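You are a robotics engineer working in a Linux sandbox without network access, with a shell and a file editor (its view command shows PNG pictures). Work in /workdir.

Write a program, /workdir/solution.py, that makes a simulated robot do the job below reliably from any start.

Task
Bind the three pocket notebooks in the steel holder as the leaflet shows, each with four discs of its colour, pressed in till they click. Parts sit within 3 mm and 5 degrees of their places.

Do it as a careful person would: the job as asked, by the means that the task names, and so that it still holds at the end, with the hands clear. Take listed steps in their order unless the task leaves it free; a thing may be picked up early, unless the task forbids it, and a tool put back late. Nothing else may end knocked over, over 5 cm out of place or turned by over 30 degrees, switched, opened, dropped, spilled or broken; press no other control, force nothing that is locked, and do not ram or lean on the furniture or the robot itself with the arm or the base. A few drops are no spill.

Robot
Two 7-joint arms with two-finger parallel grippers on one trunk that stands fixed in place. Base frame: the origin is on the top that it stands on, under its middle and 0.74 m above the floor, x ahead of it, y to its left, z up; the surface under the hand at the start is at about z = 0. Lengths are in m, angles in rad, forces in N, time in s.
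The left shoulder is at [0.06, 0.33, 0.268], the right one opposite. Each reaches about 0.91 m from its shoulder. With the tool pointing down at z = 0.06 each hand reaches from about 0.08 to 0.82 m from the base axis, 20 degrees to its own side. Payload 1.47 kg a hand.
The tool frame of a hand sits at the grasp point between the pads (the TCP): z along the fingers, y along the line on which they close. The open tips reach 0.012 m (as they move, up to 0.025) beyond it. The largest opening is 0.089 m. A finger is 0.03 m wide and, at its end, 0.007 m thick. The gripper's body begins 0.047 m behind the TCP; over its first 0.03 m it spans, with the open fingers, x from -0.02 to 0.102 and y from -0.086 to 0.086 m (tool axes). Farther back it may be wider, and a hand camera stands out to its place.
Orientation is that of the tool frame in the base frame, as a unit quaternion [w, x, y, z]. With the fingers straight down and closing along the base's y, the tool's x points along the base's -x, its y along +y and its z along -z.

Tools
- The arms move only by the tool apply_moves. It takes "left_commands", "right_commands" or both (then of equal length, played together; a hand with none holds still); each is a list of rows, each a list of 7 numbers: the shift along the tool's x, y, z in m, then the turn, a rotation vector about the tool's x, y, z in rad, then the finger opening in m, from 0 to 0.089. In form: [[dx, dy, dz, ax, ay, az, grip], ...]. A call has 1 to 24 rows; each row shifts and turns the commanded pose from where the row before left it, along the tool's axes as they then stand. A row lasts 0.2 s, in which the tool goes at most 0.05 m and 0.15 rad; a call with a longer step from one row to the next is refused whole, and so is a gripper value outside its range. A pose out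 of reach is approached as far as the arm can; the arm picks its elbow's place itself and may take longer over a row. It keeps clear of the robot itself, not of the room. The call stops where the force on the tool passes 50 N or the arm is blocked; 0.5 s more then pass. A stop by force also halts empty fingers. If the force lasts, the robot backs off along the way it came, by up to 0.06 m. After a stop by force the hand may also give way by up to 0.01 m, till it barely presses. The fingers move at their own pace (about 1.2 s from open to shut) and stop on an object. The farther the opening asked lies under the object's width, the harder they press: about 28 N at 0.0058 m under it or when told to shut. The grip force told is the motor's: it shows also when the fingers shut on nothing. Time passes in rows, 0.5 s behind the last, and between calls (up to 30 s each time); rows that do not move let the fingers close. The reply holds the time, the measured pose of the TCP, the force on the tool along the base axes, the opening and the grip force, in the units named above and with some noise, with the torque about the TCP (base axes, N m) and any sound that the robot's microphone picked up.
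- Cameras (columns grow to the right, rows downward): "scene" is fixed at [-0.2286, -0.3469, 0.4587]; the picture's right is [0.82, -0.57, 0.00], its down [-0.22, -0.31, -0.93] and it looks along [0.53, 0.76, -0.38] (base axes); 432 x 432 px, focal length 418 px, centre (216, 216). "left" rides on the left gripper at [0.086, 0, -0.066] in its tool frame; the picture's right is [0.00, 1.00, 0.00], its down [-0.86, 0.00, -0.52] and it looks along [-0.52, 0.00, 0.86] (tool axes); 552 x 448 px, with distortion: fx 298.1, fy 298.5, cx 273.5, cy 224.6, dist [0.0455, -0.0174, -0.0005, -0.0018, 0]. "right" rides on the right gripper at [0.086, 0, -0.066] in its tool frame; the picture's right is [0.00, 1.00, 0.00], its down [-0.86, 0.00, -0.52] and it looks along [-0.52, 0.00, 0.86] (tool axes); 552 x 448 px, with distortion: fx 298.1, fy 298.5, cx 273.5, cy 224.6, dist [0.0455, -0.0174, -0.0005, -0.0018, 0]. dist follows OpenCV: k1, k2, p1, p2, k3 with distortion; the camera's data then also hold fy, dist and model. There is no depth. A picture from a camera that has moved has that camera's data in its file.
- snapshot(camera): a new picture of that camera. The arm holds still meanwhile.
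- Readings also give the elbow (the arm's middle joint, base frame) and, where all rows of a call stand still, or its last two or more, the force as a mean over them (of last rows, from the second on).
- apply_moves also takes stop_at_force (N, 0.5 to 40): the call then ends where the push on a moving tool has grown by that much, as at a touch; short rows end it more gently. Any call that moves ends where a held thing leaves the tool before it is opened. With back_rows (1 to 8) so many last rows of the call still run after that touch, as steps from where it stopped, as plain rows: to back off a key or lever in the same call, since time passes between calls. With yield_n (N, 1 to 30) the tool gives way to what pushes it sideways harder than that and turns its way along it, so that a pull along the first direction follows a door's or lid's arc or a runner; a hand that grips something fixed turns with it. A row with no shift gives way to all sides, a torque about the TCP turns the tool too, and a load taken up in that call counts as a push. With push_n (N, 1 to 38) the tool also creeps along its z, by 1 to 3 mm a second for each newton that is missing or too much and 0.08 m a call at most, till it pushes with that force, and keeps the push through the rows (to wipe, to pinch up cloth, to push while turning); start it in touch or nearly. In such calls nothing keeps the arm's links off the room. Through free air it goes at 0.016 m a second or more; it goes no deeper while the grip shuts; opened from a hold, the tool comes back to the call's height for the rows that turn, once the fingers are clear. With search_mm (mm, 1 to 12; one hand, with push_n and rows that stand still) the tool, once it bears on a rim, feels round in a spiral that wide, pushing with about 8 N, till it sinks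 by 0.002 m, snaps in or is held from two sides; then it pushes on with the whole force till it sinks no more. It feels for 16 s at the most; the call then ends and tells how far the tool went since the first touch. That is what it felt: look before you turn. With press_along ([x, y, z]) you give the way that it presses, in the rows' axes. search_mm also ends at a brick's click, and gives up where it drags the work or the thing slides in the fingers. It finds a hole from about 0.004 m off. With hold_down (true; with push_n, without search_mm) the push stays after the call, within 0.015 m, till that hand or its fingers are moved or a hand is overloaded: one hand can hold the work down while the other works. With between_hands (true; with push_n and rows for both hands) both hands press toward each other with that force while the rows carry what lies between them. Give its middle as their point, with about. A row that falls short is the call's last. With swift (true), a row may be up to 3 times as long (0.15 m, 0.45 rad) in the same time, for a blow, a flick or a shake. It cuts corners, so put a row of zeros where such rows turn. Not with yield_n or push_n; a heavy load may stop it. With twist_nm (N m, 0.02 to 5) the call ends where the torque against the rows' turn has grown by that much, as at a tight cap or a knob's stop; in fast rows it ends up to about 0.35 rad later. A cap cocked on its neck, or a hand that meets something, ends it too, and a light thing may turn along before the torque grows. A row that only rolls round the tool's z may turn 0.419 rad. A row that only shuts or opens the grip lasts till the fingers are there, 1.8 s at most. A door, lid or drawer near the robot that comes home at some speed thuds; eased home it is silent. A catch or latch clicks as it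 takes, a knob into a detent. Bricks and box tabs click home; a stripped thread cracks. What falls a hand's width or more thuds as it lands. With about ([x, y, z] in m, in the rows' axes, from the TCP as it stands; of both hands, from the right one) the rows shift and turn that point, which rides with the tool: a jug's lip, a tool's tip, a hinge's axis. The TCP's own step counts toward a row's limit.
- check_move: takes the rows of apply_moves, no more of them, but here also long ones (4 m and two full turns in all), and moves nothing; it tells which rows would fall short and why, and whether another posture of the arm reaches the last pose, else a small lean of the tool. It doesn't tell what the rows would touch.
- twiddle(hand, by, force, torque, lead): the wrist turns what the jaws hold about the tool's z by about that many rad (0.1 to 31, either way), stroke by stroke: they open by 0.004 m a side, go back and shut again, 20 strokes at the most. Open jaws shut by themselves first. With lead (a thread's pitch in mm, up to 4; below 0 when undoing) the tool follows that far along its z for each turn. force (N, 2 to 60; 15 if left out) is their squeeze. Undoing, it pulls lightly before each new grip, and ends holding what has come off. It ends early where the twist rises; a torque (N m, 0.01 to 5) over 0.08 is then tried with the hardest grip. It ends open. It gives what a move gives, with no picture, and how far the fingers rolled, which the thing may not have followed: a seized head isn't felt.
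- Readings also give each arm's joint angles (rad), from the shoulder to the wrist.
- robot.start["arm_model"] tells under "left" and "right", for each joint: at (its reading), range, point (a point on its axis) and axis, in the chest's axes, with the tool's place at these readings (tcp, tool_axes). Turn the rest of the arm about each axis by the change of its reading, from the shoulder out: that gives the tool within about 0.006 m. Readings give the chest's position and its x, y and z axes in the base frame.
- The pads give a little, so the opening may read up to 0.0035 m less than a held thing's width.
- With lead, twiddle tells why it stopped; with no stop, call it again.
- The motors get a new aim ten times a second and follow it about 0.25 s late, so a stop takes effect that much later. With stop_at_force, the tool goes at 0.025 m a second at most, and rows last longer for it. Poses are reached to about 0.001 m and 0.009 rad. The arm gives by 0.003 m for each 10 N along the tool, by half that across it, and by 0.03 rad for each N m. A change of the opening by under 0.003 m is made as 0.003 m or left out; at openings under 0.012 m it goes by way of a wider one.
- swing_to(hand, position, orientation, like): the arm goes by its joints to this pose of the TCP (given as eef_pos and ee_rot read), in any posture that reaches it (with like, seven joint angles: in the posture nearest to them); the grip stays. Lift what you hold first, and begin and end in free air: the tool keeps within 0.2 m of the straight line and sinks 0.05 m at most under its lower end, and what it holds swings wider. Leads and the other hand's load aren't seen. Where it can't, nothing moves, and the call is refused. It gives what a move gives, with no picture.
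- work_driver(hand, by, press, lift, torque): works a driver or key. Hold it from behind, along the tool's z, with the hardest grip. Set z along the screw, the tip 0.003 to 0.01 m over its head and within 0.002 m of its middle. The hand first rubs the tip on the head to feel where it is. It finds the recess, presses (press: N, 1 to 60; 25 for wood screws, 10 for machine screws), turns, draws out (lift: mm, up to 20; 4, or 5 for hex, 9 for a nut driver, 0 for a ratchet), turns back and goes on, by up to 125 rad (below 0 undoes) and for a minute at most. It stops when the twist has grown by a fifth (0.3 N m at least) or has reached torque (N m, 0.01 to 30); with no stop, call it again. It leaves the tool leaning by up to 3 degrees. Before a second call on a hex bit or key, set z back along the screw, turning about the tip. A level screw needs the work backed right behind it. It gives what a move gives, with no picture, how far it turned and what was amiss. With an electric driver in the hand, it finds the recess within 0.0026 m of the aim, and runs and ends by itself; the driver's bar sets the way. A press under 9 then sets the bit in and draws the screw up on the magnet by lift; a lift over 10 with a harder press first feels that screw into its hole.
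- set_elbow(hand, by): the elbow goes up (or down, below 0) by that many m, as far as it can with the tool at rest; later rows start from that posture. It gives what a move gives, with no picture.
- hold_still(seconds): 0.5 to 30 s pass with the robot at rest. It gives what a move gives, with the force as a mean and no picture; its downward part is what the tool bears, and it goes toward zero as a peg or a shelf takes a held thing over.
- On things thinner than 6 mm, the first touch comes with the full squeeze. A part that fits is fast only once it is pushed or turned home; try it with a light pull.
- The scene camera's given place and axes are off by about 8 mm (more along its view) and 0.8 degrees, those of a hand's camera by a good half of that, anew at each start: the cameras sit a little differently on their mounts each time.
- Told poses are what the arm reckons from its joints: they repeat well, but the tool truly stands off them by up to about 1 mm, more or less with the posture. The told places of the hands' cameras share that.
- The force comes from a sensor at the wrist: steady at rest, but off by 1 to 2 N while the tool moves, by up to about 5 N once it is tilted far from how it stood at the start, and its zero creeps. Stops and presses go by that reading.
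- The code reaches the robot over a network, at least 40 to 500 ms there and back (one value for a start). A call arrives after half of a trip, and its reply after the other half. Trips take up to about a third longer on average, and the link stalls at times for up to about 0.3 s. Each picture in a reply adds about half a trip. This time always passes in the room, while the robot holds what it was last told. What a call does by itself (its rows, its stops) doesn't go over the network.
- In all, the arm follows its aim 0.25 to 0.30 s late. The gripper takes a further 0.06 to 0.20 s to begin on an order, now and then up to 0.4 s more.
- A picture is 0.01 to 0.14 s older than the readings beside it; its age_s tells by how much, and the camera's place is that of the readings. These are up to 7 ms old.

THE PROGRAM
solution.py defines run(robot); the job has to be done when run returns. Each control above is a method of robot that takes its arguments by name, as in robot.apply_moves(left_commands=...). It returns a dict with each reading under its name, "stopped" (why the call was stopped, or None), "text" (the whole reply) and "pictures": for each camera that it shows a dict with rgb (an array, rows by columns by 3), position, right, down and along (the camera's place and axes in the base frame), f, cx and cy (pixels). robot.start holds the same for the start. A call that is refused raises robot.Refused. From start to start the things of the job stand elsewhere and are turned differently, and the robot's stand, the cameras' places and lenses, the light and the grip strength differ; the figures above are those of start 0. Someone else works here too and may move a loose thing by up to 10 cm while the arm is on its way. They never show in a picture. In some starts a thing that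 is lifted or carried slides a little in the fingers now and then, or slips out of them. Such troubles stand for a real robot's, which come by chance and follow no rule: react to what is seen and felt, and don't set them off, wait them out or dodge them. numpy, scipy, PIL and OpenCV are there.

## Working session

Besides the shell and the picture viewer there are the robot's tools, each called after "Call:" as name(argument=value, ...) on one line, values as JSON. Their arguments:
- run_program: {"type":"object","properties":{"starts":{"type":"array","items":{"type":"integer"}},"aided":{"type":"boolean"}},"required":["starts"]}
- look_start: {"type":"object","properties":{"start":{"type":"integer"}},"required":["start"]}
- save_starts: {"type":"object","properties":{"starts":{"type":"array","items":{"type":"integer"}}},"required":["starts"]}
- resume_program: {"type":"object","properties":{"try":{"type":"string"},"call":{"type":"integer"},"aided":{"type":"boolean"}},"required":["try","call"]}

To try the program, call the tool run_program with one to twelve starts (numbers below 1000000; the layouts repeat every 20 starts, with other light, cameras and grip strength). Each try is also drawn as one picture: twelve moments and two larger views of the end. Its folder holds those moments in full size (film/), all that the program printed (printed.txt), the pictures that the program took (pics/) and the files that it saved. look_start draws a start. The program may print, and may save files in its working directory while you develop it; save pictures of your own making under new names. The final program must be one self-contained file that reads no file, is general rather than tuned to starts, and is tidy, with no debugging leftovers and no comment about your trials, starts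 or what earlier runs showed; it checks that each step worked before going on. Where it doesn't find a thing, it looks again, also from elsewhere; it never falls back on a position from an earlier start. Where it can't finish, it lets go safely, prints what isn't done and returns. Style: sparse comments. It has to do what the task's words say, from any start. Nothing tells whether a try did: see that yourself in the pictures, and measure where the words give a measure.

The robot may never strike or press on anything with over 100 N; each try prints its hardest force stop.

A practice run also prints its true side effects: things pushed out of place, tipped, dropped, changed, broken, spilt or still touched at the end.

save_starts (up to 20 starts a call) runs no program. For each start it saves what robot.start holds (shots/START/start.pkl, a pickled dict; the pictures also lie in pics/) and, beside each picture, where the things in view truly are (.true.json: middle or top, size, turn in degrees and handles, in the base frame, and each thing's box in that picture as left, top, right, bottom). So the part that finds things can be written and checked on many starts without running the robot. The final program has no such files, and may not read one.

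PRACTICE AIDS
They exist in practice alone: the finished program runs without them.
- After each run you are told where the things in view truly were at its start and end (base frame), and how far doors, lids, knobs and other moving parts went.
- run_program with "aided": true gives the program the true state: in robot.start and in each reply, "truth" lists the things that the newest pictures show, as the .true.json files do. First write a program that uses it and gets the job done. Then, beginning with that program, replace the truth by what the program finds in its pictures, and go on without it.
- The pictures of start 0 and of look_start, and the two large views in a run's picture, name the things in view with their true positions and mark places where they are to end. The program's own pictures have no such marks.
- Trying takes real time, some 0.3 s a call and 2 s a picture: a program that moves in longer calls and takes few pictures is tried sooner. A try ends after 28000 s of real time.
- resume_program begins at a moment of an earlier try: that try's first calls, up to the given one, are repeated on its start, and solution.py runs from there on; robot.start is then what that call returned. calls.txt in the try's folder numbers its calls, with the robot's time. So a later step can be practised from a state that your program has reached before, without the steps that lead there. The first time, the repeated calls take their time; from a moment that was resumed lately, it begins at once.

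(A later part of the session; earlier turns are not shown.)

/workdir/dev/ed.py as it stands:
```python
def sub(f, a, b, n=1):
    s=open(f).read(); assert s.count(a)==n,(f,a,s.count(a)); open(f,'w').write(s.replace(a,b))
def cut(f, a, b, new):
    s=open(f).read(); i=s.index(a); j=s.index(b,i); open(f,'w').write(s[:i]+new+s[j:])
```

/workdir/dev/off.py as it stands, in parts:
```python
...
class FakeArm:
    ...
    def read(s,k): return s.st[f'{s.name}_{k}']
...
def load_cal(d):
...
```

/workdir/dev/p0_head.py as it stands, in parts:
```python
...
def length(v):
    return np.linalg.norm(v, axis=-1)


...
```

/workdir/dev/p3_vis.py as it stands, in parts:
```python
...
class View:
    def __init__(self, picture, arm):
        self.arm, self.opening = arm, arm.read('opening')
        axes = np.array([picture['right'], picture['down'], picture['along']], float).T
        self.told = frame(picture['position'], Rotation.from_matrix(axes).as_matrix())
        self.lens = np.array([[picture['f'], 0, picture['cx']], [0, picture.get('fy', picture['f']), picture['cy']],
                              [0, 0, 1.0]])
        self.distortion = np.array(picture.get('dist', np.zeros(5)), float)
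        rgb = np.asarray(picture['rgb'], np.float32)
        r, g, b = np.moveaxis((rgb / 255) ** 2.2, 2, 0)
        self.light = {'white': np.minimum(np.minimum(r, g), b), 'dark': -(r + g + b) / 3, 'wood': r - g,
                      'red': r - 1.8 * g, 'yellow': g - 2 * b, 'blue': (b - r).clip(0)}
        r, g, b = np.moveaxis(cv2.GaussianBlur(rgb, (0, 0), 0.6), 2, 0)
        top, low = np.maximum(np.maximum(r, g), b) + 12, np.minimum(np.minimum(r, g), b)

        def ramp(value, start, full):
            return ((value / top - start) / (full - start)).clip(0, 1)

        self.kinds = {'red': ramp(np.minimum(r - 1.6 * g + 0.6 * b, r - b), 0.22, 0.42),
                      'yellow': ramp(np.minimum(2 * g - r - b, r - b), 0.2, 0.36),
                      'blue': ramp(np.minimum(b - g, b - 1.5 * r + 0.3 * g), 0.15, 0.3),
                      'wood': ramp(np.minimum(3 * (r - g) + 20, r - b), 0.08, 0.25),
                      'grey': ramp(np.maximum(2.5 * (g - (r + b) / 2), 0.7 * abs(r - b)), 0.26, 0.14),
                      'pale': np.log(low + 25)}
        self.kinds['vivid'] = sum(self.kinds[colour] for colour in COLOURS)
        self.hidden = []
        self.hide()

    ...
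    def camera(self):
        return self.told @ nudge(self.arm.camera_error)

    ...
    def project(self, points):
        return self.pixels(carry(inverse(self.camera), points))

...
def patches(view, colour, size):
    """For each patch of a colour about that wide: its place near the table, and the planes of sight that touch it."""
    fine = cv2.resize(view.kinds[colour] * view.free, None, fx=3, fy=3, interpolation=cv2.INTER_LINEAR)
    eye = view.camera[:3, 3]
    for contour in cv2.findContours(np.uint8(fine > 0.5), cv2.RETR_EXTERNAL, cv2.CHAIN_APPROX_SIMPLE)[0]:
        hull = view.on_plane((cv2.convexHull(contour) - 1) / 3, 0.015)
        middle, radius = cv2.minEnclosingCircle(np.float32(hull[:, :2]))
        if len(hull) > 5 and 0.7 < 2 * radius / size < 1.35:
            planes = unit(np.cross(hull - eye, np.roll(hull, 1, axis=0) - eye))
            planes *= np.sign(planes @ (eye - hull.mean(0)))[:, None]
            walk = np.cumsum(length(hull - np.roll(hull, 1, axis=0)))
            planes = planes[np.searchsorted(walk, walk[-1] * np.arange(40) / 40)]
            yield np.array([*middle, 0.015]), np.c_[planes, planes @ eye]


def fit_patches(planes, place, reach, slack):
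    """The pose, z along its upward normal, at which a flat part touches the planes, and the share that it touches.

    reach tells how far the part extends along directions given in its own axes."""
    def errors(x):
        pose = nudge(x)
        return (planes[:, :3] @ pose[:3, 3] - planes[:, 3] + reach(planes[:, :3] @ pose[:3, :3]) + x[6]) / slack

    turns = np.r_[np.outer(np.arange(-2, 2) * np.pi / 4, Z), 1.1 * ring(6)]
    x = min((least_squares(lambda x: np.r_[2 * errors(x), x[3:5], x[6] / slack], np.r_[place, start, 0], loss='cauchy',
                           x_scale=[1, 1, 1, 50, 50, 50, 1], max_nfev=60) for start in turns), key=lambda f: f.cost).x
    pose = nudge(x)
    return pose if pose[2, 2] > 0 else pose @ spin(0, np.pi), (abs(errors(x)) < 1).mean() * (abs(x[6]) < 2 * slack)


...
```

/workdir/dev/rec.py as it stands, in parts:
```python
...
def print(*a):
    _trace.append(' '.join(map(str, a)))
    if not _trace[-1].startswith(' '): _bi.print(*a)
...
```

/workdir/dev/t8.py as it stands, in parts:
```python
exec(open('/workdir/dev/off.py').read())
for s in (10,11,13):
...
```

View /workdir/tmp/m.png

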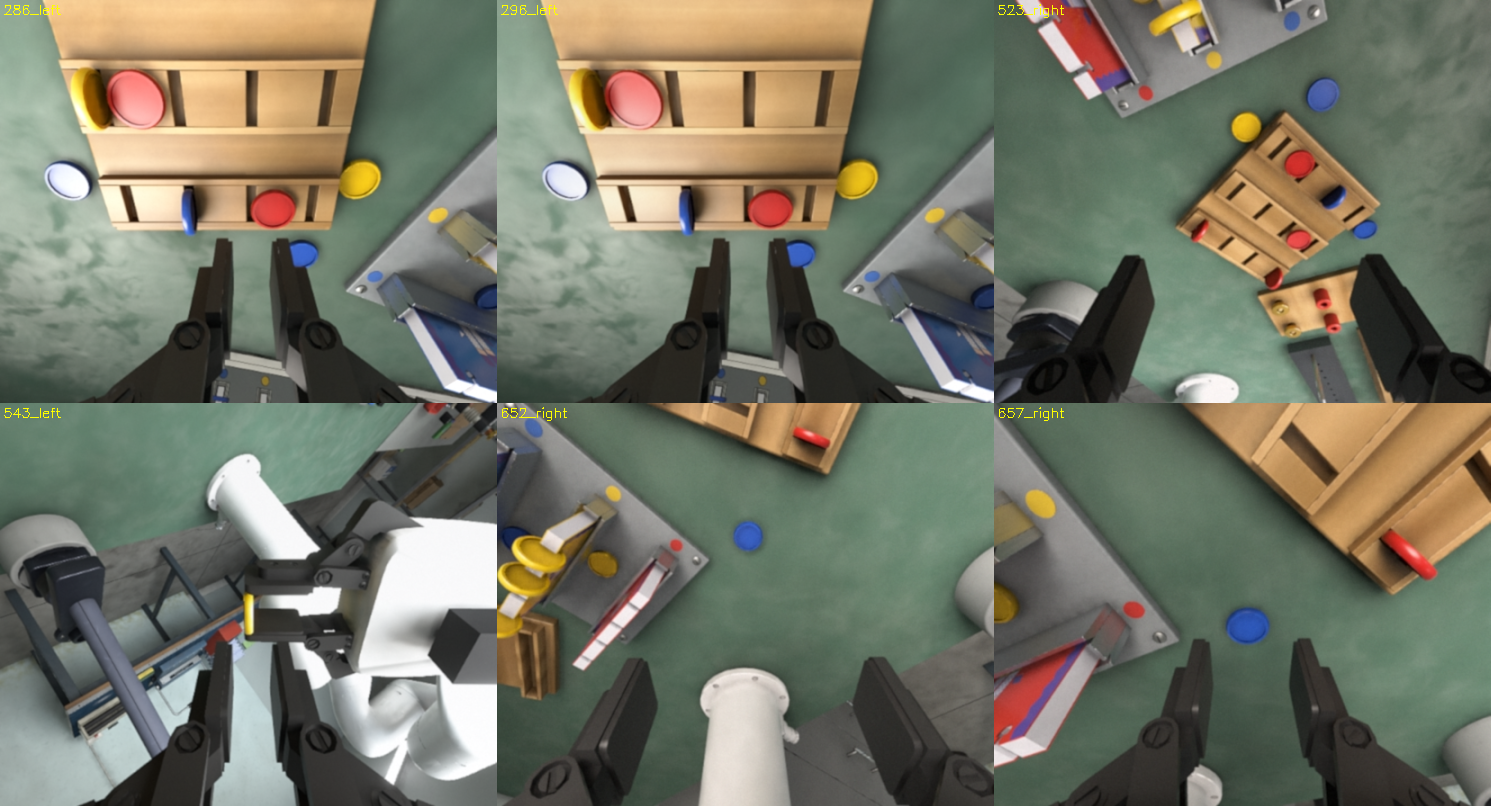

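```bash
cd /workdir/dev; cat > t9.py <<'EOF'
exec(open('/workdir/dev/off.py').read())
vs,arms,log,holder=load_cal('/workdir/runs/018_start10')
T={'y1':('yellow',[0.34,0.145,0.003]),'b1':('blue',[0.423,-0.026,0.003]),'b2':('blue',[0.412,0.145,0.003]),'r1':('red',[0.348,0.007,0.022]),'r2':('red',[0.375,0.099,0.022]),
   'rs':('red',[0.252,0.066,0.026]),'buf':('red',[0.347,-0.11,0.02]),'nut':('yellow',[0.407,-0.11,0.017])}
sel=[v for v in vs if 82<v.n<256 and v.opening>.08 and v.camera[2,3]<.3]
rows=[]
for k,(c,p) in T.items():
    p=np.array(p); ok=[]; row=[]
    for v in sel:
        if length(v.camera[:3,3]-p)>.33: continue
        m=[x for x in patches(v,c,.028) if length(x[0]-p)<.025]
        u=v.project(p).round().astype(int)
        if m: ok.append((v,m[0]))
        if 25<u[0]<525 and 25<u[1]<420 and len(row)<8 and v.free[u[1],u[0]]:
            s=np.s_[u[1]-25:u[1]+25,u[0]-25:u[0]+25]
            row+=[v.rgb[s][:,:,::-1],np.uint8(255*v.kinds[c][s])[...,None].repeat(3,2)]
    rows.append(np.hstack(row+[np.zeros((50,50,3),np.uint8)]*(8-len(row))))
    out=[]
    for i in range(len(ok)-2):
        P,sh=fit_patches(np.concatenate([m[1] for _,m in ok[i:i+3]]),ok[i][1][0],disc_reach,.0007)
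        out.append('dz%.0f t%.0f s%.2f'%((P[2,3]-p[2])*1e3,np.degrees(np.arccos(P[2,2])),sh))
    print(k,len(ok),' | '.join(out[:9]))
cv2.imwrite('/workdir/tmp/m.png',cv2.resize(np.vstack(rows),None,fx=2.5,fy=2.5))
EOF
python3 t9.py
```

```text
y1 19 dz0 t3 s0.87 | dz0 t1 s0.90 | dz3 t18 s0.75 | dz3 t17 s0.85 | dz1 t2 s0.82 | dz1 t2 s0.87 | dz1 t3 s0.85 | dz1 t3 s0.77 | dz0 t6 s0.65
b1 2 
b2 15 dz0 t1 s0.86 | dz0 t4 s0.82 | dz1 t4 s0.85 | dz1 t1 s1.00 | dz1 t1 s1.00 | dz1 t1 s0.84 | dz0 t4 s0.76 | dz1 t4 s0.78 | dz0 t4 s0.77
r1 13 dz-1 t6 s0.76 | dz0 t2 s0.79 | dz1 t57 s0.82 | dz-1 t8 s0.71 | dz0 t1 s0.78 | dz-0 t4 s0.84 | dz-0 t3 s0.90 | dz-1 t4 s0.75 | dz-1 t6 s0.71
r2 17 dz-1 t4 s0.88 | dz-1 t5 s0.87 | dz-0 t9 s0.70 | dz1 t4 s0.89 | dz0 t3 s0.97 | dz0 t0 s0.77 | dz0 t2 s0.80 | dz1 t4 s0.69 | dz-1 t10 s0.69
rs 9 dz3 t87 s0.82 | dz-1 t88 s0.98 | dz3 t87 s0.81 | dz4 t87 s0.88 | dz4 t87 s0.71 | dz4 t88 s0.69 | dz3 t88 s0.71
buf 8 dz-0 t37 s0.00 | dz1 t31 s0.00 | dz1 t38 s0.00 | dz5 t32 s0.00 | dz3 t24 s0.00 | dz-0 t45 s0.55
nut 0 
```

View /workdir/tmp/m.png

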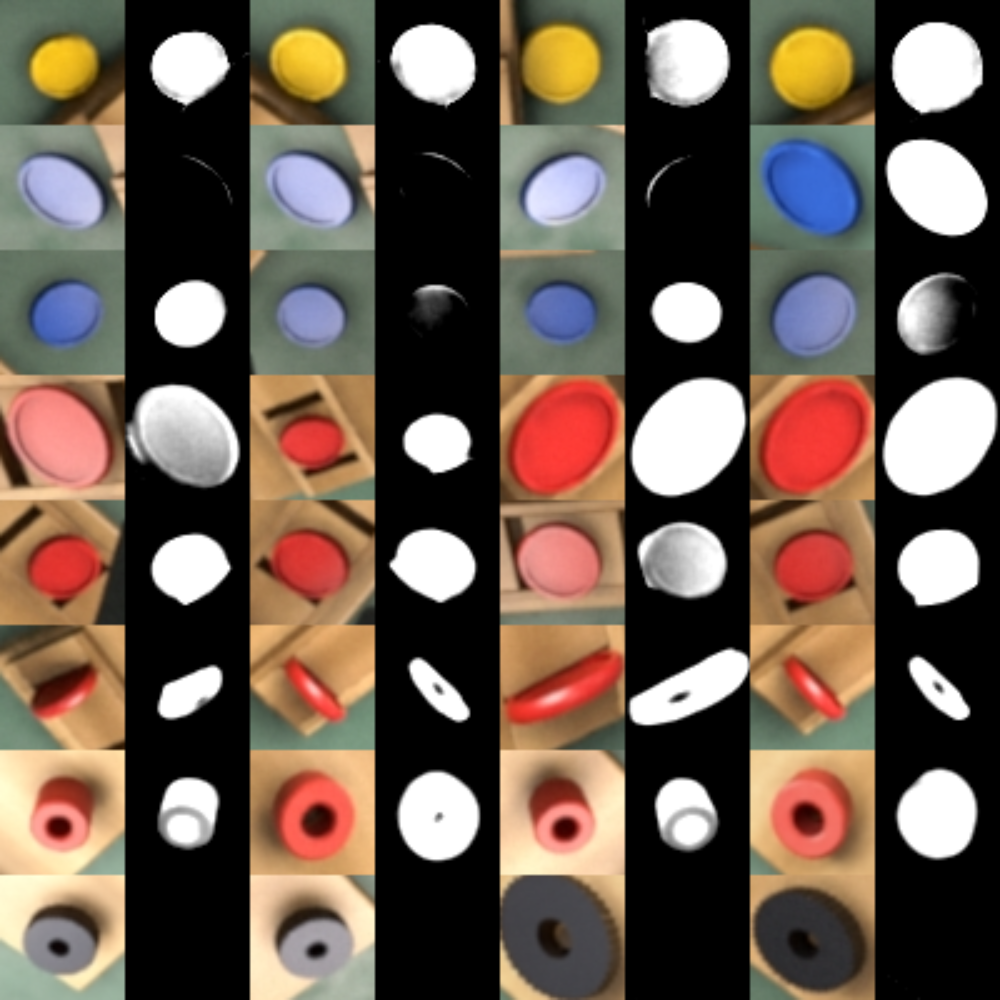

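```bash
cd /workdir/dev; python3 - <<'EOF'
from ed import *
sub('p3_vis.py',"        r, g, b = np.moveaxis(cv2.GaussianBlur(rgb","        self.chroma = {'red': r - 2.3 * g + 1.3 * np.minimum(g, b), 'yellow': np.minimum(r, g) - 2.2 * b, 'blue': b - g}\n        self.brightness = np.maximum(np.maximum(r, g), b) + 0.01\n        r, g, b = np.moveaxis(cv2.GaussianBlur(rgb")
sub('p3_vis.py','''    fine = cv2.resize(view.kinds[colour] * view.free, None, fx=3, fy=3, interpolation=cv2.INTER_LINEAR)
''','''    chroma = cv2.GaussianBlur(view.chroma[colour], (0, 0), 0.6) * view.free
    fine = cv2.resize(chroma - 0.3 * np.maximum(view.brightness, cv2.dilate(chroma, None, iterations=2)), None, fx=3, fy=3)
''')
sub('p3_vis.py',"fine > 0.5","fine > 0")
sub('t9.py',"np.uint8(255*v.kinds[c][s])","np.uint8(255*(v.chroma[c]/np.maximum(v.brightness,cv2.dilate(v.chroma[c],None,iterations=2))/.6).clip(0,1)[s])")
EOF
python3 t9.py
```

```text
y1 19 dz2 t1 s0.94 | dz2 t1 s1.00 | dz2 t3 s0.93 | dz2 t2 s0.94 | dz2 t2 s0.98 | dz2 t2 s0.89 | dz1 t1 s0.75 | dz2 t3 s0.78 | dz2 t3 s0.70
b1 6 dz0 t5 s0.72 | dz1 t7 s0.82 | dz1 t6 s0.81 | dz1 t7 s0.82
b2 16 dz1 t4 s0.91 | dz2 t5 s0.93 | dz2 t4 s0.93 | dz2 t5 s0.95 | dz2 t3 s1.00 | dz2 t3 s1.00 | dz2 t4 s0.88 | dz2 t4 s0.82 | dz2 t5 s0.88
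r1 13 dz2 t10 s0.57 | dz2 t7 s0.85 | dz2 t7 s0.82 | dz3 t12 s0.54 | dz2 t12 s0.51 | dz4 t6 s0.59 | dz0 t6 s0.97 | dz0 t6 s0.78 | dz9 t69 s0.00
r2 17 dz1 t8 s0.88 | dz1 t7 s0.95 | dz1 t8 s0.81 | dz2 t4 s0.90 | dz1 t4 s0.92 | dz1 t5 s0.81 | dz0 t4 s0.82 | dz0 t3 s0.74 | dz1 t8 s0.69
rs 8 dz-2 t78 s0.00 | dz-1 t89 s0.97 | dz3 t88 s0.88 | dz4 t88 s0.89 | dz-1 t77 s0.00 | dz-3 t73 s0.00
buf 8 dz1 t39 s0.69 | dz1 t34 s0.61 | dz1 t38 s0.75 | dz5 t35 s0.72 | dz5 t17 s0.00 | dz0 t45 s0.61
nut 0 
```

```bash
cd /workdir/dev; cp p3_vis.py /tmp/p3.bak; for k in 0.06 0.12 0.2; do cp /tmp/p3.bak p3_vis.py; python3 - <<EOF
from ed import *
sub('p3_vis.py',"chroma - 0.3 * np.maximum(view.brightness, cv2.dilate(chroma, None, iterations=2))","chroma - np.maximum(0.3 * view.brightness, $k * cv2.dilate(chroma, None, iterations=3))")
sub('p3_vis.py',"x[3:5], x[6] / slack], np.r_[place, start, 0]","x[3:5]], np.r_[place, start]")
sub('p3_vis.py',"50, 50, 50, 1]","50, 50, 50]")
sub('p3_vis.py',"+ x[6]) / slack",") / slack + 0.5")
sub('p3_vis.py'," * (abs(x[6]) < 2 * slack)","")
EOF
echo k=$k; python3 t9.py | grep -v nut; done
```

```text
k=0.06
y1 20 dz2 t9 s0.78 | dz2 t11 s0.80 | dz2 t9 s0.73 | dz3 t8 s0.85 | dz2 t7 s0.86 | dz3 t10 s0.79 | dz2 t7 s0.62 | dz2 t7 s0.61 | dz3 t3 s0.64
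b1 6 dz-1 t11 s0.60 | dz1 t8 s0.72 | dz0 t5 s0.82 | dz-0 t7 s0.89
b2 16 dz0 t5 s0.88 | dz1 t7 s0.92 | dz1 t4 s0.96 | dz1 t4 s0.94 | dz1 t2 s1.00 | dz1 t2 s1.00 | dz1 t2 s0.86 | dz1 t4 s0.82 | dz1 t3 s0.91
r1 10 dz3 t55 s0.80 | dz2 t55 s0.79 | dz3 t12 s0.48 | dz1 t12 s0.45 | dz5 t7 s0.57 | dz-0 t3 s0.87 | dz-0 t1 s0.75 | dz-1 t7 s0.64
r2 17 dz1 t5 s0.76 | dz1 t6 s0.80 | dz1 t6 s0.67 | dz2 t4 s0.73 | dz1 t4 s0.68 | dz1 t4 s0.72 | dz1 t6 s0.78 | dz0 t3 s0.68 | dz0 t5 s0.62
rs 6 dz3 t87 s0.79 | dz3 t88 s0.81 | dz3 t89 s0.56 | dz-2 t88 s0.70
buf 8 dz1 t53 s0.50 | dz1 t53 s0.47 | dz0 t51 s0.54 | dz-1 t46 s0.59 | dz-1 t51 s0.52 | dz-0 t56 s0.52
k=0.12
y1 20 dz1 t2 s0.93 | dz1 t3 s1.00 | dz1 t3 s0.83 | dz3 t6 s0.93 | dz2 t1 s0.91 | dz2 t3 s0.86 | dz2 t3 s0.76 | dz2 t4 s0.74 | dz2 t2 s0.77
b1 6 dz-1 t13 s0.57 | dz1 t10 s0.72 | dz0 t7 s0.82 | dz-0 t9 s0.88
b2 16 dz1 t6 s0.87 | dz1 t9 s0.90 | dz1 t6 s0.94 | dz1 t7 s0.96 | dz1 t4 s1.00 | dz1 t5 s1.00 | dz2 t5 s0.87 | dz1 t6 s0.83 | dz1 t6 s0.91
r1 13 dz8 t63 s0.53 | dz3 t3 s0.78 | dz2 t3 s0.78 | dz1 t6 s0.78 | dz0 t3 s0.82 | dz-0 t2 s0.83 | dz0 t3 s0.87 | dz-0 t1 s0.75 | dz5 t72 s0.61
r2 17 dz1 t5 s0.77 | dz0 t5 s0.90 | dz1 t5 s0.72 | dz2 t4 s0.82 | dz1 t4 s0.78 | dz1 t4 s0.78 | dz1 t6 s0.81 | dz0 t3 s0.74 | dz1 t5 s0.72
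rs 6 dz3 t86 s0.80 | dz3 t88 s0.80 | dz3 t89 s0.57 | dz-2 t88 s0.68
buf 8 dz-1 t51 s0.50 | dz1 t53 s0.47 | dz0 t51 s0.54 | dz-1 t47 s0.62 | dz-1 t51 s0.52 | dz-0 t56 s0.52
k=0.2
y1 19 dz1 t5 s0.90 | dz1 t5 s0.95 | dz1 t5 s0.89 | dz2 t8 s0.89 | dz1 t6 s0.82 | dz1 t2 s0.79 | dz1 t2 s0.70 | dz2 t4 s0.72 | dz3 t10 s0.72
b1 6 dz0 t14 s0.62 | dz0 t11 s0.59 | dz1 t9 s0.74 | dz-0 t10 s0.86
b2 16 dz1 t9 s0.85 | dz1 t11 s0.85 | dz1 t10 s0.88 | dz1 t12 s0.88 | dz1 t7 s0.93 | dz1 t7 s0.93 | dz2 t7 s0.81 | dz1 t9 s0.77 | dz1 t8 s0.85
r1 13 dz1 t5 s0.80 | dz2 t5 s0.82 | dz2 t5 s0.79 | dz1 t4 s0.78 | dz1 t4 s0.90 | dz0 t4 s0.93 | dz0 t6 s1.00 | dz0 t6 s0.81 | dz5 t74 s0.62
r2 17 dz1 t2 s0.86 | dz1 t3 s0.96 | dz1 t5 s0.76 | dz2 t2 s0.86 | dz2 t7 s0.89 | dz1 t3 s0.78 | dz1 t6 s0.78 | dz0 t5 s0.72 | dz1 t6 s0.69
rs 6 dz2 t89 s0.68 | dz1 t89 s0.68 | dz4 t90 s0.68 | dz4 t89 s0.62
buf 8 dz-1 t51 s0.53 | dz-0 t53 s0.51 | dz-0 t52 s0.54 | dz-1 t48 s0.65 | dz-1 t51 s0.52 | dz-0 t56 s0.51
```

```bash
cd /workdir/dev; ls -la; cat mk.sh; wc -l p*.py; cat p0_head.py p1_kin.py p2_arm.py
```

```text
total 240
drwxr-xr-x 3 agent agent  4096 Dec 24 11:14 .
drwxr-xr-x 8 agent agent  4096 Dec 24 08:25 ..
-rw-r--r-- 1 agent agent   370 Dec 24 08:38 F.pkl
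-rw-r--r-- 1 agent agent  1001 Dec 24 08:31 G6.pkl
-rw-r--r-- 1 agent agent  1001 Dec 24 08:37 G6lin.pkl
-rw-r--r-- 1 agent agent  1904 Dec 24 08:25 base.py
-rw-r--r-- 1 agent agent  1692 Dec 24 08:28 cam.py
-rw-r--r-- 1 agent agent   228 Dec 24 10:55 ed.py
-rw-r--r-- 1 agent agent  3478 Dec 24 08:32 fing.py
-rw-r--r-- 1 agent agent  3486 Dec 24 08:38 finglin.py
-rw-r--r-- 1 agent agent  4922 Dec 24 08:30 geo.py
-rw-r--r-- 1 agent agent  4940 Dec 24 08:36 geolin.py
-rw-r--r-- 1 agent agent  1414 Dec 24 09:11 lay.py
-rw-r--r-- 1 agent agent  4033 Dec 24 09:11 layouts.pkl
-rwxr-xr-x 1 agent agent   300 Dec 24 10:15 mk.sh
-rw-r--r-- 1 agent agent   804 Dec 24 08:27 mont.py
-rw-r--r-- 1 agent agent  2318 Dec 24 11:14 off.py
drwxr-xr-x 2 agent agent  4096 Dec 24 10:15 old
-rw-r--r-- 1 agent agent  2142 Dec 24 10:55 p0_head.py
-rw-r--r-- 1 agent agent  4394 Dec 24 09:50 p1_kin.py
-rw-r--r-- 1 agent agent  8961 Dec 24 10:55 p2_arm.py
-rw-r--r-- 1 agent agent 19737 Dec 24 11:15 p3_vis.py
-rw-r--r-- 1 agent agent 11703 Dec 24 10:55 p4_table.py
-rw-r--r-- 1 agent agent 19208 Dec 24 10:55 p5_job.py
-rw-r--r-- 1 agent agent   483 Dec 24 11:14 pic.py
-rw-r--r-- 1 agent agent  2688 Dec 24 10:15 rec.py
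-rw-r--r-- 1 agent agent  1257 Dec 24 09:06 t1.py
-rw-r--r-- 1 agent agent   904 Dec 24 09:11 t2.py
-rw-r--r-- 1 agent agent  1242 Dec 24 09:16 t3.py
-rw-r--r-- 1 agent agent  2259 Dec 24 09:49 t4.py
-rw-r--r-- 1 agent agent   409 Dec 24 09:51 t5.py
-rw-r--r-- 1 agent agent   957 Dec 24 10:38 t6.py
-rw-r--r-- 1 agent agent   895 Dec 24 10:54 t7.py
-rw-r--r-- 1 agent agent   926 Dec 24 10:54 t8.py
-rw-r--r-- 1 agent agent  1462 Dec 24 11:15 t9.py
-rw-r--r-- 1 agent agent   834 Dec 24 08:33 t_kin.py
-rw-r--r-- 1 agent agent  1285 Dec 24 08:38 t_vis.py
-rw-r--r-- 1 agent agent  1498 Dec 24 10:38 x_drop.py
-rw-r--r-- 1 agent agent  1272 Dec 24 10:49 x_dropb.py
-rw-r--r-- 1 agent agent   524 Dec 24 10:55 x_fetch.py
-rw-r--r-- 1 agent agent  1598 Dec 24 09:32 x_probe.py
-rw-r--r-- 1 agent agent   578 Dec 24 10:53 x_side.py
-rw-r--r-- 1 agent agent   928 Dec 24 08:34 x_survey.py
-rw-r--r-- 1 agent agent   840 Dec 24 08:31 zoom.py
#!/bin/bash
# mk.sh [extra.py] -> dev build; mk.sh rel -> clean build
cd /workdir/dev
if [ "$1" = rel ]; then cat p[0-9]_*.py | grep -v '  #dev$' | sed 's/#rel //' > ../solution.py
else cat p[0-9]_*.py "$@" rec.py > ../solution.py; fi
python3 -c "import ast;ast.parse(open('../solution.py').read())"
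   93 p0_head.py
   83 p1_kin.py
  200 p2_arm.py
  378 p3_vis.py
  240 p4_table.py
  368 p5_job.py
    6 pic.py
 1368 total
"""Stands three notebooks in the steel holder and presses four discs of its colour into each."""
import itertools
from collections import namedtuple
from contextlib import suppress

import cv2
import numpy as np
from scipy import ndimage
from scipy.optimize import least_squares, linear_sum_assignment
from scipy.spatial.transform import Rotation

HANDS = ('left', 'right')
COLOURS = ('red', 'yellow', 'blue')
X, Y, Z = np.eye(3)


class Trouble(Exception):
    """A step did not work."""


class NoWay(Trouble):
    """The arm cannot get there."""


# ---------------------------------------------------------------- frames

def frame(position=(0, 0, 0), rotation=np.eye(3)):
    T = np.eye(4)
    T[:3, :3], T[:3, 3] = rotation, position
    return T


def turn(axis, angle):
    angle = np.asarray(angle, float)
    i, j = (axis + 1) % 3, (axis + 2) % 3
    R = np.zeros(angle.shape + (3, 3))
    R[..., axis, axis] = 1
    R[..., i, i] = R[..., j, j] = np.cos(angle)
    R[..., j, i] = np.sin(angle)
    R[..., i, j] = -R[..., j, i]
    return R


def shift(x=0.0, y=0.0, z=0.0):
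    return frame((x, y, z))


def spin(axis, angle):
    return frame(rotation=turn(axis, angle))


def nudge(six):
    return frame(six[:3], cv2.Rodrigues(np.array(six[3:6], float))[0])


def inverse(T):
    return frame(-T[:3, :3].T @ T[:3, 3], T[:3, :3].T)


def carry(T, points):
    return np.asarray(points, float) @ T[:3, :3].T + T[:3, 3]


def rotvec(R):
    return Rotation.from_matrix(R[:3, :3]).as_rotvec()


def length(v):
    return np.linalg.norm(v, axis=-1)


def unit(v):
    return v / np.maximum(length(v), 1e-12)[..., None]


def heading(T):
    return np.arctan2(T[1, 0], T[0, 0])


def box(x, y, z):
    return np.array(list(itertools.product(x, y, z)), float)


def facing(pose, reference):
    """The pose, or its half turn, whichever is turned more like the reference."""
    return pose if pose[:3, 0] @ reference[:3, 0] >= 0 else pose @ spin(2, np.pi)


def downward(yaw, lean=0.0):
    """Tool axes with the fingers down and the camera facing along yaw; lean steepens its view."""
    return turn(2, yaw) @ turn(1, np.pi + lean)


# ---------------------------------------------------------------- kinematics

UPPER_ARM = np.array([0.0525, 0, 0.293])
FOREARM = np.array([-0.0775, 0, 0.3425])
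WRIST_TO_TCP = np.array([-0.076, 0, 0.247])
OPEN = 0.089

# Balls (x, y, z, radius) that cover the links, in the axes of shoulder, elbow, wrist and tool.
UPPER_BALLS = np.array([[0, 0, 0, .105], [0, 0, .10, .085], [0, 0, .20, .06]])
FORE_BALLS = np.array([[0, 0, 0, .10], [-.0775, 0, .08, .085], [-.0775, 0, .17, .05], [-.0775, 0, .26, .06]])
WRIST_BALLS = np.array([[0, 0, 0, .075], [-.076, 0, .01, .055], [-.076, 0, .07, .05]])
TOOL_BALLS = np.array([[0, 0, -.14, .064], [-.008, 0, -.095, .064], [.097, 0, -.083, .03], [.06, 0, -.11, .025],
                       [0, .049, -.035, .034], [0, -.049, -.035, .034]])
RADII = np.concatenate([b[:, 3] for b in (UPPER_BALLS, FORE_BALLS, WRIST_BALLS, TOOL_BALLS)])
TOOL = slice(-len(TOOL_BALLS), None)
POLE = np.array([[-.35 * z, 0, .08 + z, .05] for z in np.arange(0, .7, .06)])


def tip_reach(opening):
    return np.interp(opening, [0, 0.012, 0.03, 0.06, OPEN], [0.0232, 0.0235, 0.0232, 0.0195, 0.0107])


def hand_balls(opening):
    """A closer cover of the hand, for work among the things on the table."""
    tip, y, wide = tip_reach(opening), opening / 2, (-.0145, -.007, 0, .008, .0164)
    finger = np.r_[box(wide, (y, y + .007), tip - np.arange(0, .041, .008)),
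                   box((-.008, .008), [y + .014], tip - np.arange(.018, .04, .007)),
                   np.linspace(box(wide, [y + .02], [tip - .04]), box(wide, [.064 + y / 2], [-.05]), 6).reshape(-1, 3)]
    points = np.r_[finger, finger * [1, -1, 1], box(np.linspace(-.025, .102, 9), (-.02, 0, .02), [-.047])]
    return np.r_[np.c_[points, np.zeros(len(points))], TOOL_BALLS[:4] - [0, 0, 0, .005]]


class Kinematics:
    def __init__(self, model, chest):
        self.shoulder = np.add(model['point'][0], chest)
        self.low, self.high = np.array(model['range']).T
        self.low[2], self.high[2] = -1.8, 1.8
        self.sign = np.ones(7)
        self.sign[::2] = np.sign(model['axis'][0][2])

    def links(self, q):
        q = np.atleast_2d(q) * self.sign
        upper = turn(2, q[:, 0]) @ turn(1, q[:, 1]) @ turn(2, q[:, 2])
        fore = upper @ turn(1, q[:, 3])
        hand = fore @ turn(2, q[:, 4]) @ turn(1, q[:, 5])
        elbow = self.shoulder + upper @ UPPER_ARM
        wrist = elbow + fore @ FOREARM
        return ((self.shoulder[None], upper), (elbow, fore), (wrist, hand),
                (wrist + hand @ WRIST_TO_TCP, hand @ turn(2, q[:, 6] + np.pi)))

    def tool(self, q):
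        position, axes = self.links(q)[-1]
        return frame(position[0], axes[0])

    def balls(self, q):
        shapes = (UPPER_BALLS, FORE_BALLS, WRIST_BALLS, TOOL_BALLS)
        return np.concatenate([p[:, None] + shape[:, :3] @ R.transpose(0, 2, 1)
                               for (p, R), shape in zip(self.links(q), shapes)], axis=1)

    def postures(self, T):
        """Closed-form joint angles for a tool pose, sampled over the last joint."""
        seen = T[:3, :3].T @ (T[:3, 3] - self.shoulder)
        steps = np.r_[0.01, 0.02, 0.04, 0.07, np.arange(0.1, 1.6, 0.06)]
        steps = np.r_[0, steps, -steps]
        q7 = np.tile(np.r_[steps, steps + np.pi] - np.arctan2(seen[1], seen[0]), 2)
        branch = np.repeat([1, -1], len(q7) // 2)
        hand = T[:3, :3] @ turn(2, -q7 - np.pi)
        d = (T[:3, 3] - self.shoulder) @ hand - WRIST_TO_TCP
        a, b = length(UPPER_ARM), length(FOREARM)
        bend = ((d ** 2).sum(1) - a * a - b * b) / (2 * a * b)
        q4 = np.arctan2(*UPPER_ARM[::2]) - np.arctan2(*FOREARM[::2]) + np.arccos(bend.clip(-1, 0.9999))
        e = turn(1, -q4) @ UPPER_ARM + FOREARM
        sine = -d[:, 1] / e[:, 0]
        q5 = np.arctan2(sine, branch * np.sqrt((1 - sine ** 2).clip(0)))
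        q6 = np.arctan2(e[:, 0] * np.cos(q5), e[:, 2]) - np.arctan2(d[:, 0], d[:, 2])
        R = hand @ turn(1, -q6) @ turn(2, -q5) @ turn(1, -q4)
        q = np.c_[np.arctan2(R[:, 1, 2], R[:, 0, 2]), np.arccos(R[:, 2, 2].clip(-1, 1)),
                  np.arctan2(R[:, 2, 1], -R[:, 2, 0]), q4, q5, q6, q7][(abs(bend) < 0.995) & (abs(sine) < 1)]
        q = np.r_[q, q * [1, -1, 1, 1, 1, 1, 1] + [np.pi, 0, np.pi, 0, 0, 0, 0]] * self.sign
        q = (q + np.pi) % (2 * np.pi) - np.pi
        return q[((q > self.low + 0.04) & (q < self.high - 0.04)).all(1)]


# ---------------------------------------------------------------- motion

CRUISE = 0.118
NO_LOAD = np.zeros((0, 4))
STILL = [np.zeros(6)]


class Arm:
    def __init__(self, job, name):
        self.job, self.name = job, name
        start = job.robot.start
        self.kin = Kinematics(start['arm_model'][name], start['chest position'])
        self.aim = self.pose
        self.grip = min(self.read('opening'), OPEN)
        self.load, self.source = NO_LOAD, None
        self.mounts, self.shunned = [], []
        self.camera_error = np.zeros(6)
        self.calibrated = False
        self.rest = None
        self.stays = True

    def read(self, key):
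        return self.job.state[f'{self.name}_{key}']

    @property
    def pose(self):
        return frame(self.read('eef_pos'), Rotation.from_quat(np.roll(self.read('ee_rot'), -1)).as_matrix())

    @property
    def joints(self):
        return np.array(self.read('joint angles'))

    @property
    def other(self):
        return next(arm for arm in self.job.arms if arm is not self)

    @property
    def expected(self):
        """The posture that the other arm has to reckon with."""
        return self.joints if self.stays else self.rest

    @property
    def mount(self):
        mean = np.mean(self.mounts, axis=0)
        u, _, v = np.linalg.svd(mean[:3, :3])
        return frame(mean[:3, 3], u @ v)

    def look(self):
        picture = self.job.call('snapshot', camera=self.name)['pictures'][self.name]
        axes = np.array([picture['right'], picture['down'], picture['along']], float).T
        self.mounts.append(inverse(self.pose) @ frame(picture['position'], axes))
        return View(picture, self)

    def clearance(self, q):
        """Least gap, for each posture, to the robot itself, the leaflets and the things on the table."""
        balls = self.kin.balls(q)

        def gap(part, others):
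            apart = length(balls[:, part, None] - others[..., :3]) - others[..., 3]
            return apart.min(2) - RADII[part]

        columns = np.array([[*arm.kin.shoulder[:2], z, 0.055] for arm in self.job.arms for z in np.arange(.03, .3, .03)])
        fixed = np.r_[POLE, np.c_[self.other.kin.balls(self.other.expected)[0], RADII + 0.012]]
        upper = np.concatenate([balls[:, None, :3], np.full((len(balls), 1, 3, 1), 0.055)], axis=3)
        x, y, z = np.moveaxis(balls, 2, 0)
        leaflet = np.maximum(0.89 * (self.job.leaflet_foot(y) + 0.5 * z - x), z - 0.27) - RADII
        return np.c_[gap(TOOL, columns), gap(slice(8, None), upper), gap(slice(1, None), fixed), leaflet,
                     (z - RADII)[:, 1:8] - 0.11, x - RADII + 0.36, self.job.leaflet_foot(y) + 0.28 - x - RADII,
                     self.job.room[1] - y - RADII, y - RADII - self.job.room[0],
                     0.12 * (3.7 - np.atleast_2d(q) @ [0, 0, 0, 1, 0, -1, 0])].min(1)

    def strain(self, q):
        margin = np.minimum(q - self.kin.low, self.kin.high - q)
        margin[:, 3] = 2 * np.minimum(margin[:, 3], (q[:, 3] - 0.5) / 2)
        swivel = self.kin.links(q)[1][1][:, 2, 1]
        gap = self.clearance(q)
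        cost = 20 * ((0.35 - margin).clip(0) ** 2).sum(1) + 1.5 * swivel ** 2 + 2 * (1 - gap / 0.03).clip(0) ** 2
        cost += 0.1 * q[:, 2] ** 2 + (abs(q[:, [0, 1, 4]]) - 1.4).clip(0).sum(1)
        cost += sum(6 * (1 - abs(q - refused).max(1) / 0.6).clip(0) for refused in self.shunned)
        return np.where(gap > 0, cost, np.inf)

    def plan(self, poses, near=None):
        """Cost and postures for going straight through nearby poses."""
        total, paths = None, None
        for T in poses:
            q = self.kin.postures(T)
            cost = self.strain(q) / len(poses) if len(q) else np.zeros(0)
            q, cost = q[np.isfinite(cost)], cost[np.isfinite(cost)]
            if not len(q):
                return np.inf, None
            if total is None:
                total, paths = cost + (0 if near is None else 0.06 * length(q - near)), q[:, None]
                continue
            step = abs(paths[:, None, -1] - q).max(2)
            table = total[:, None] + np.where(step < 0.9, step ** 2, np.inf)
            total = table.min(0) + cost
            paths = np.concatenate([paths[table.argmin(0)], q[:, None]], axis=1)
        return total.min(), paths[total.argmin()]

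    def commands(self, rows):
        return {f'{self.name}_commands': [[*map(float, row), float(self.grip)] for row in rows]}

    def rows_to(self, T, step):
        change = inverse(self.aim) @ T
        twist = rotvec(change)
        n = int(max(length(change[:3, 3]) / step, length(twist) / 0.1)) + 1
        return [np.r_[change[:3, 3] @ cv2.Rodrigues(twist * i / n)[0], twist] / n for i in range(n)]

    def note(self, reply, T):
        """Keeps track of the commanded pose and of the load; tells whether the move ran to its end."""
        short = length(self.pose[:3, 3] - T[:3, 3]) > 0.004 + 0.001 * length(self.read('force'))
        self.aim = self.pose if reply['stopped'] or short else T
        if len(self.load) and self.read('opening') < 0.0025:
            self.load, self.job.lost_at = NO_LOAD, self.pose[:2, 3]
            raise Trouble(f'the {self.name} hand lost its part')
        return not (reply['stopped'] or short)

    def line(self, T, step=0.025, settle=0, **guards):
        rows = self.rows_to(T, step) + STILL * settle
        for i in range(0, len(rows), 24):
            reply = self.job.call('apply_moves', **self.commands(rows[i:i + 24]), **guards)
            if reply['stopped']:
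                break
        return self.note(reply, T)

    def go(self, T, step=0.025, settle=0, **guards):
        if not self.line(T, step, settle, **guards):
            raise Trouble(f'the {self.name} hand was held up: {self.job.state["stopped"]}')

    def reaches(self, T):
        return 'short' not in self.job.call('check_move', **self.commands(self.rows_to(T, 0.02)))['text']

        if opening != self.grip:
            self.grip, self.load = opening, NO_LOAD
            self.line(self.aim, settle=1)
        return self.read('opening')

    def lowest(self, q):
        position, axes = self.kin.links(q)[-1]
        balls = np.r_[hand_balls(self.read('opening')), self.load]
        return position[:, 2] + (axes[:, 2] @ balls[:, :3].T - balls[:, 3]).min(1)

    def passable(self, a, b, floor):
        q = np.linspace(a, b, int(abs(b - a).max() / 0.06) + 3)
        gaps = self.clearance(q)
        return gaps.min() >= min(0.01, gaps[0] - 0.002, gaps[-1] - 0.002) and self.lowest(q).min() > floor

    def route(self, goal, direct):
        start, random = self.joints, self.job.random
        floor = min(CRUISE - 0.01, self.lowest(np.array([start, goal])).min() - 0.003)
        if direct and self.passable(start, goal, floor):
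            return [goal]
        for spread in np.repeat([0.08, 0.15, 0.25, 0.4, 0.5], 60):
            stages = np.linspace(start, goal, random.integers(3, 6))
            stages[1:-1] += random.normal(0, spread, 7)
            stages[1:-1] = stages[1:-1].clip(self.kin.low + 0.1, self.kin.high - 0.1)
            if all(self.passable(a, b, floor) for a, b in zip(stages, stages[1:])):
                return stages[1:]
        raise NoWay(f'the {self.name} arm finds no clear way')

    def swing(self, q, splits=3):
        path = self.kin.links(np.linspace(self.joints, q, 11))[-1][0]
        astray = length(path - np.linspace(path[0], path[-1], 11)).max() > 0.15
        if splits and (astray or path[:, 2].min() < min(path[0, 2], path[-1, 2]) - 0.035):
            return self.swing((self.joints + q) / 2, splits - 1) and self.swing(q, splits - 1)
        T = self.kin.tool(q)
        reply = self.job.call('swing_to', hand=self.name, position=T[:3, 3].tolist(), like=q.tolist(),
                              orientation=np.roll(Rotation.from_matrix(T[:3, :3]).as_quat(), 1).tolist())
        if not self.note(reply, T) and reply['stopped']:
            raise Trouble(reply['stopped'])
        return abs(self.joints - q).max() < 0.3

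    def rise(self):
        missing = CRUISE - self.lowest(self.joints)[0]
        if missing > 0.004:
            self.line(shift(z=missing) @ self.aim)

    def park(self):
        if length(self.pose[:3, 3] - self.kin.tool(self.rest)[:3, 3]) > 0.01:
            stays, self.other.stays = self.other.stays, True
            try:
                self.travel(self.rest)
            finally:
                self.other.stays = stays

    def travel(self, goal):
        if not self.other.stays:
            self.other.park()
        self.rise()
        for attempt in range(3):
            try:
                all(self.swing(q) for q in self.route(goal, direct=not attempt))
            except self.job.robot.Refused:
                continue
            if abs(self.aim - self.kin.tool(goal)).max() < 0.01:
                return
        raise NoWay(f'the {self.name} arm is refused its way')
```

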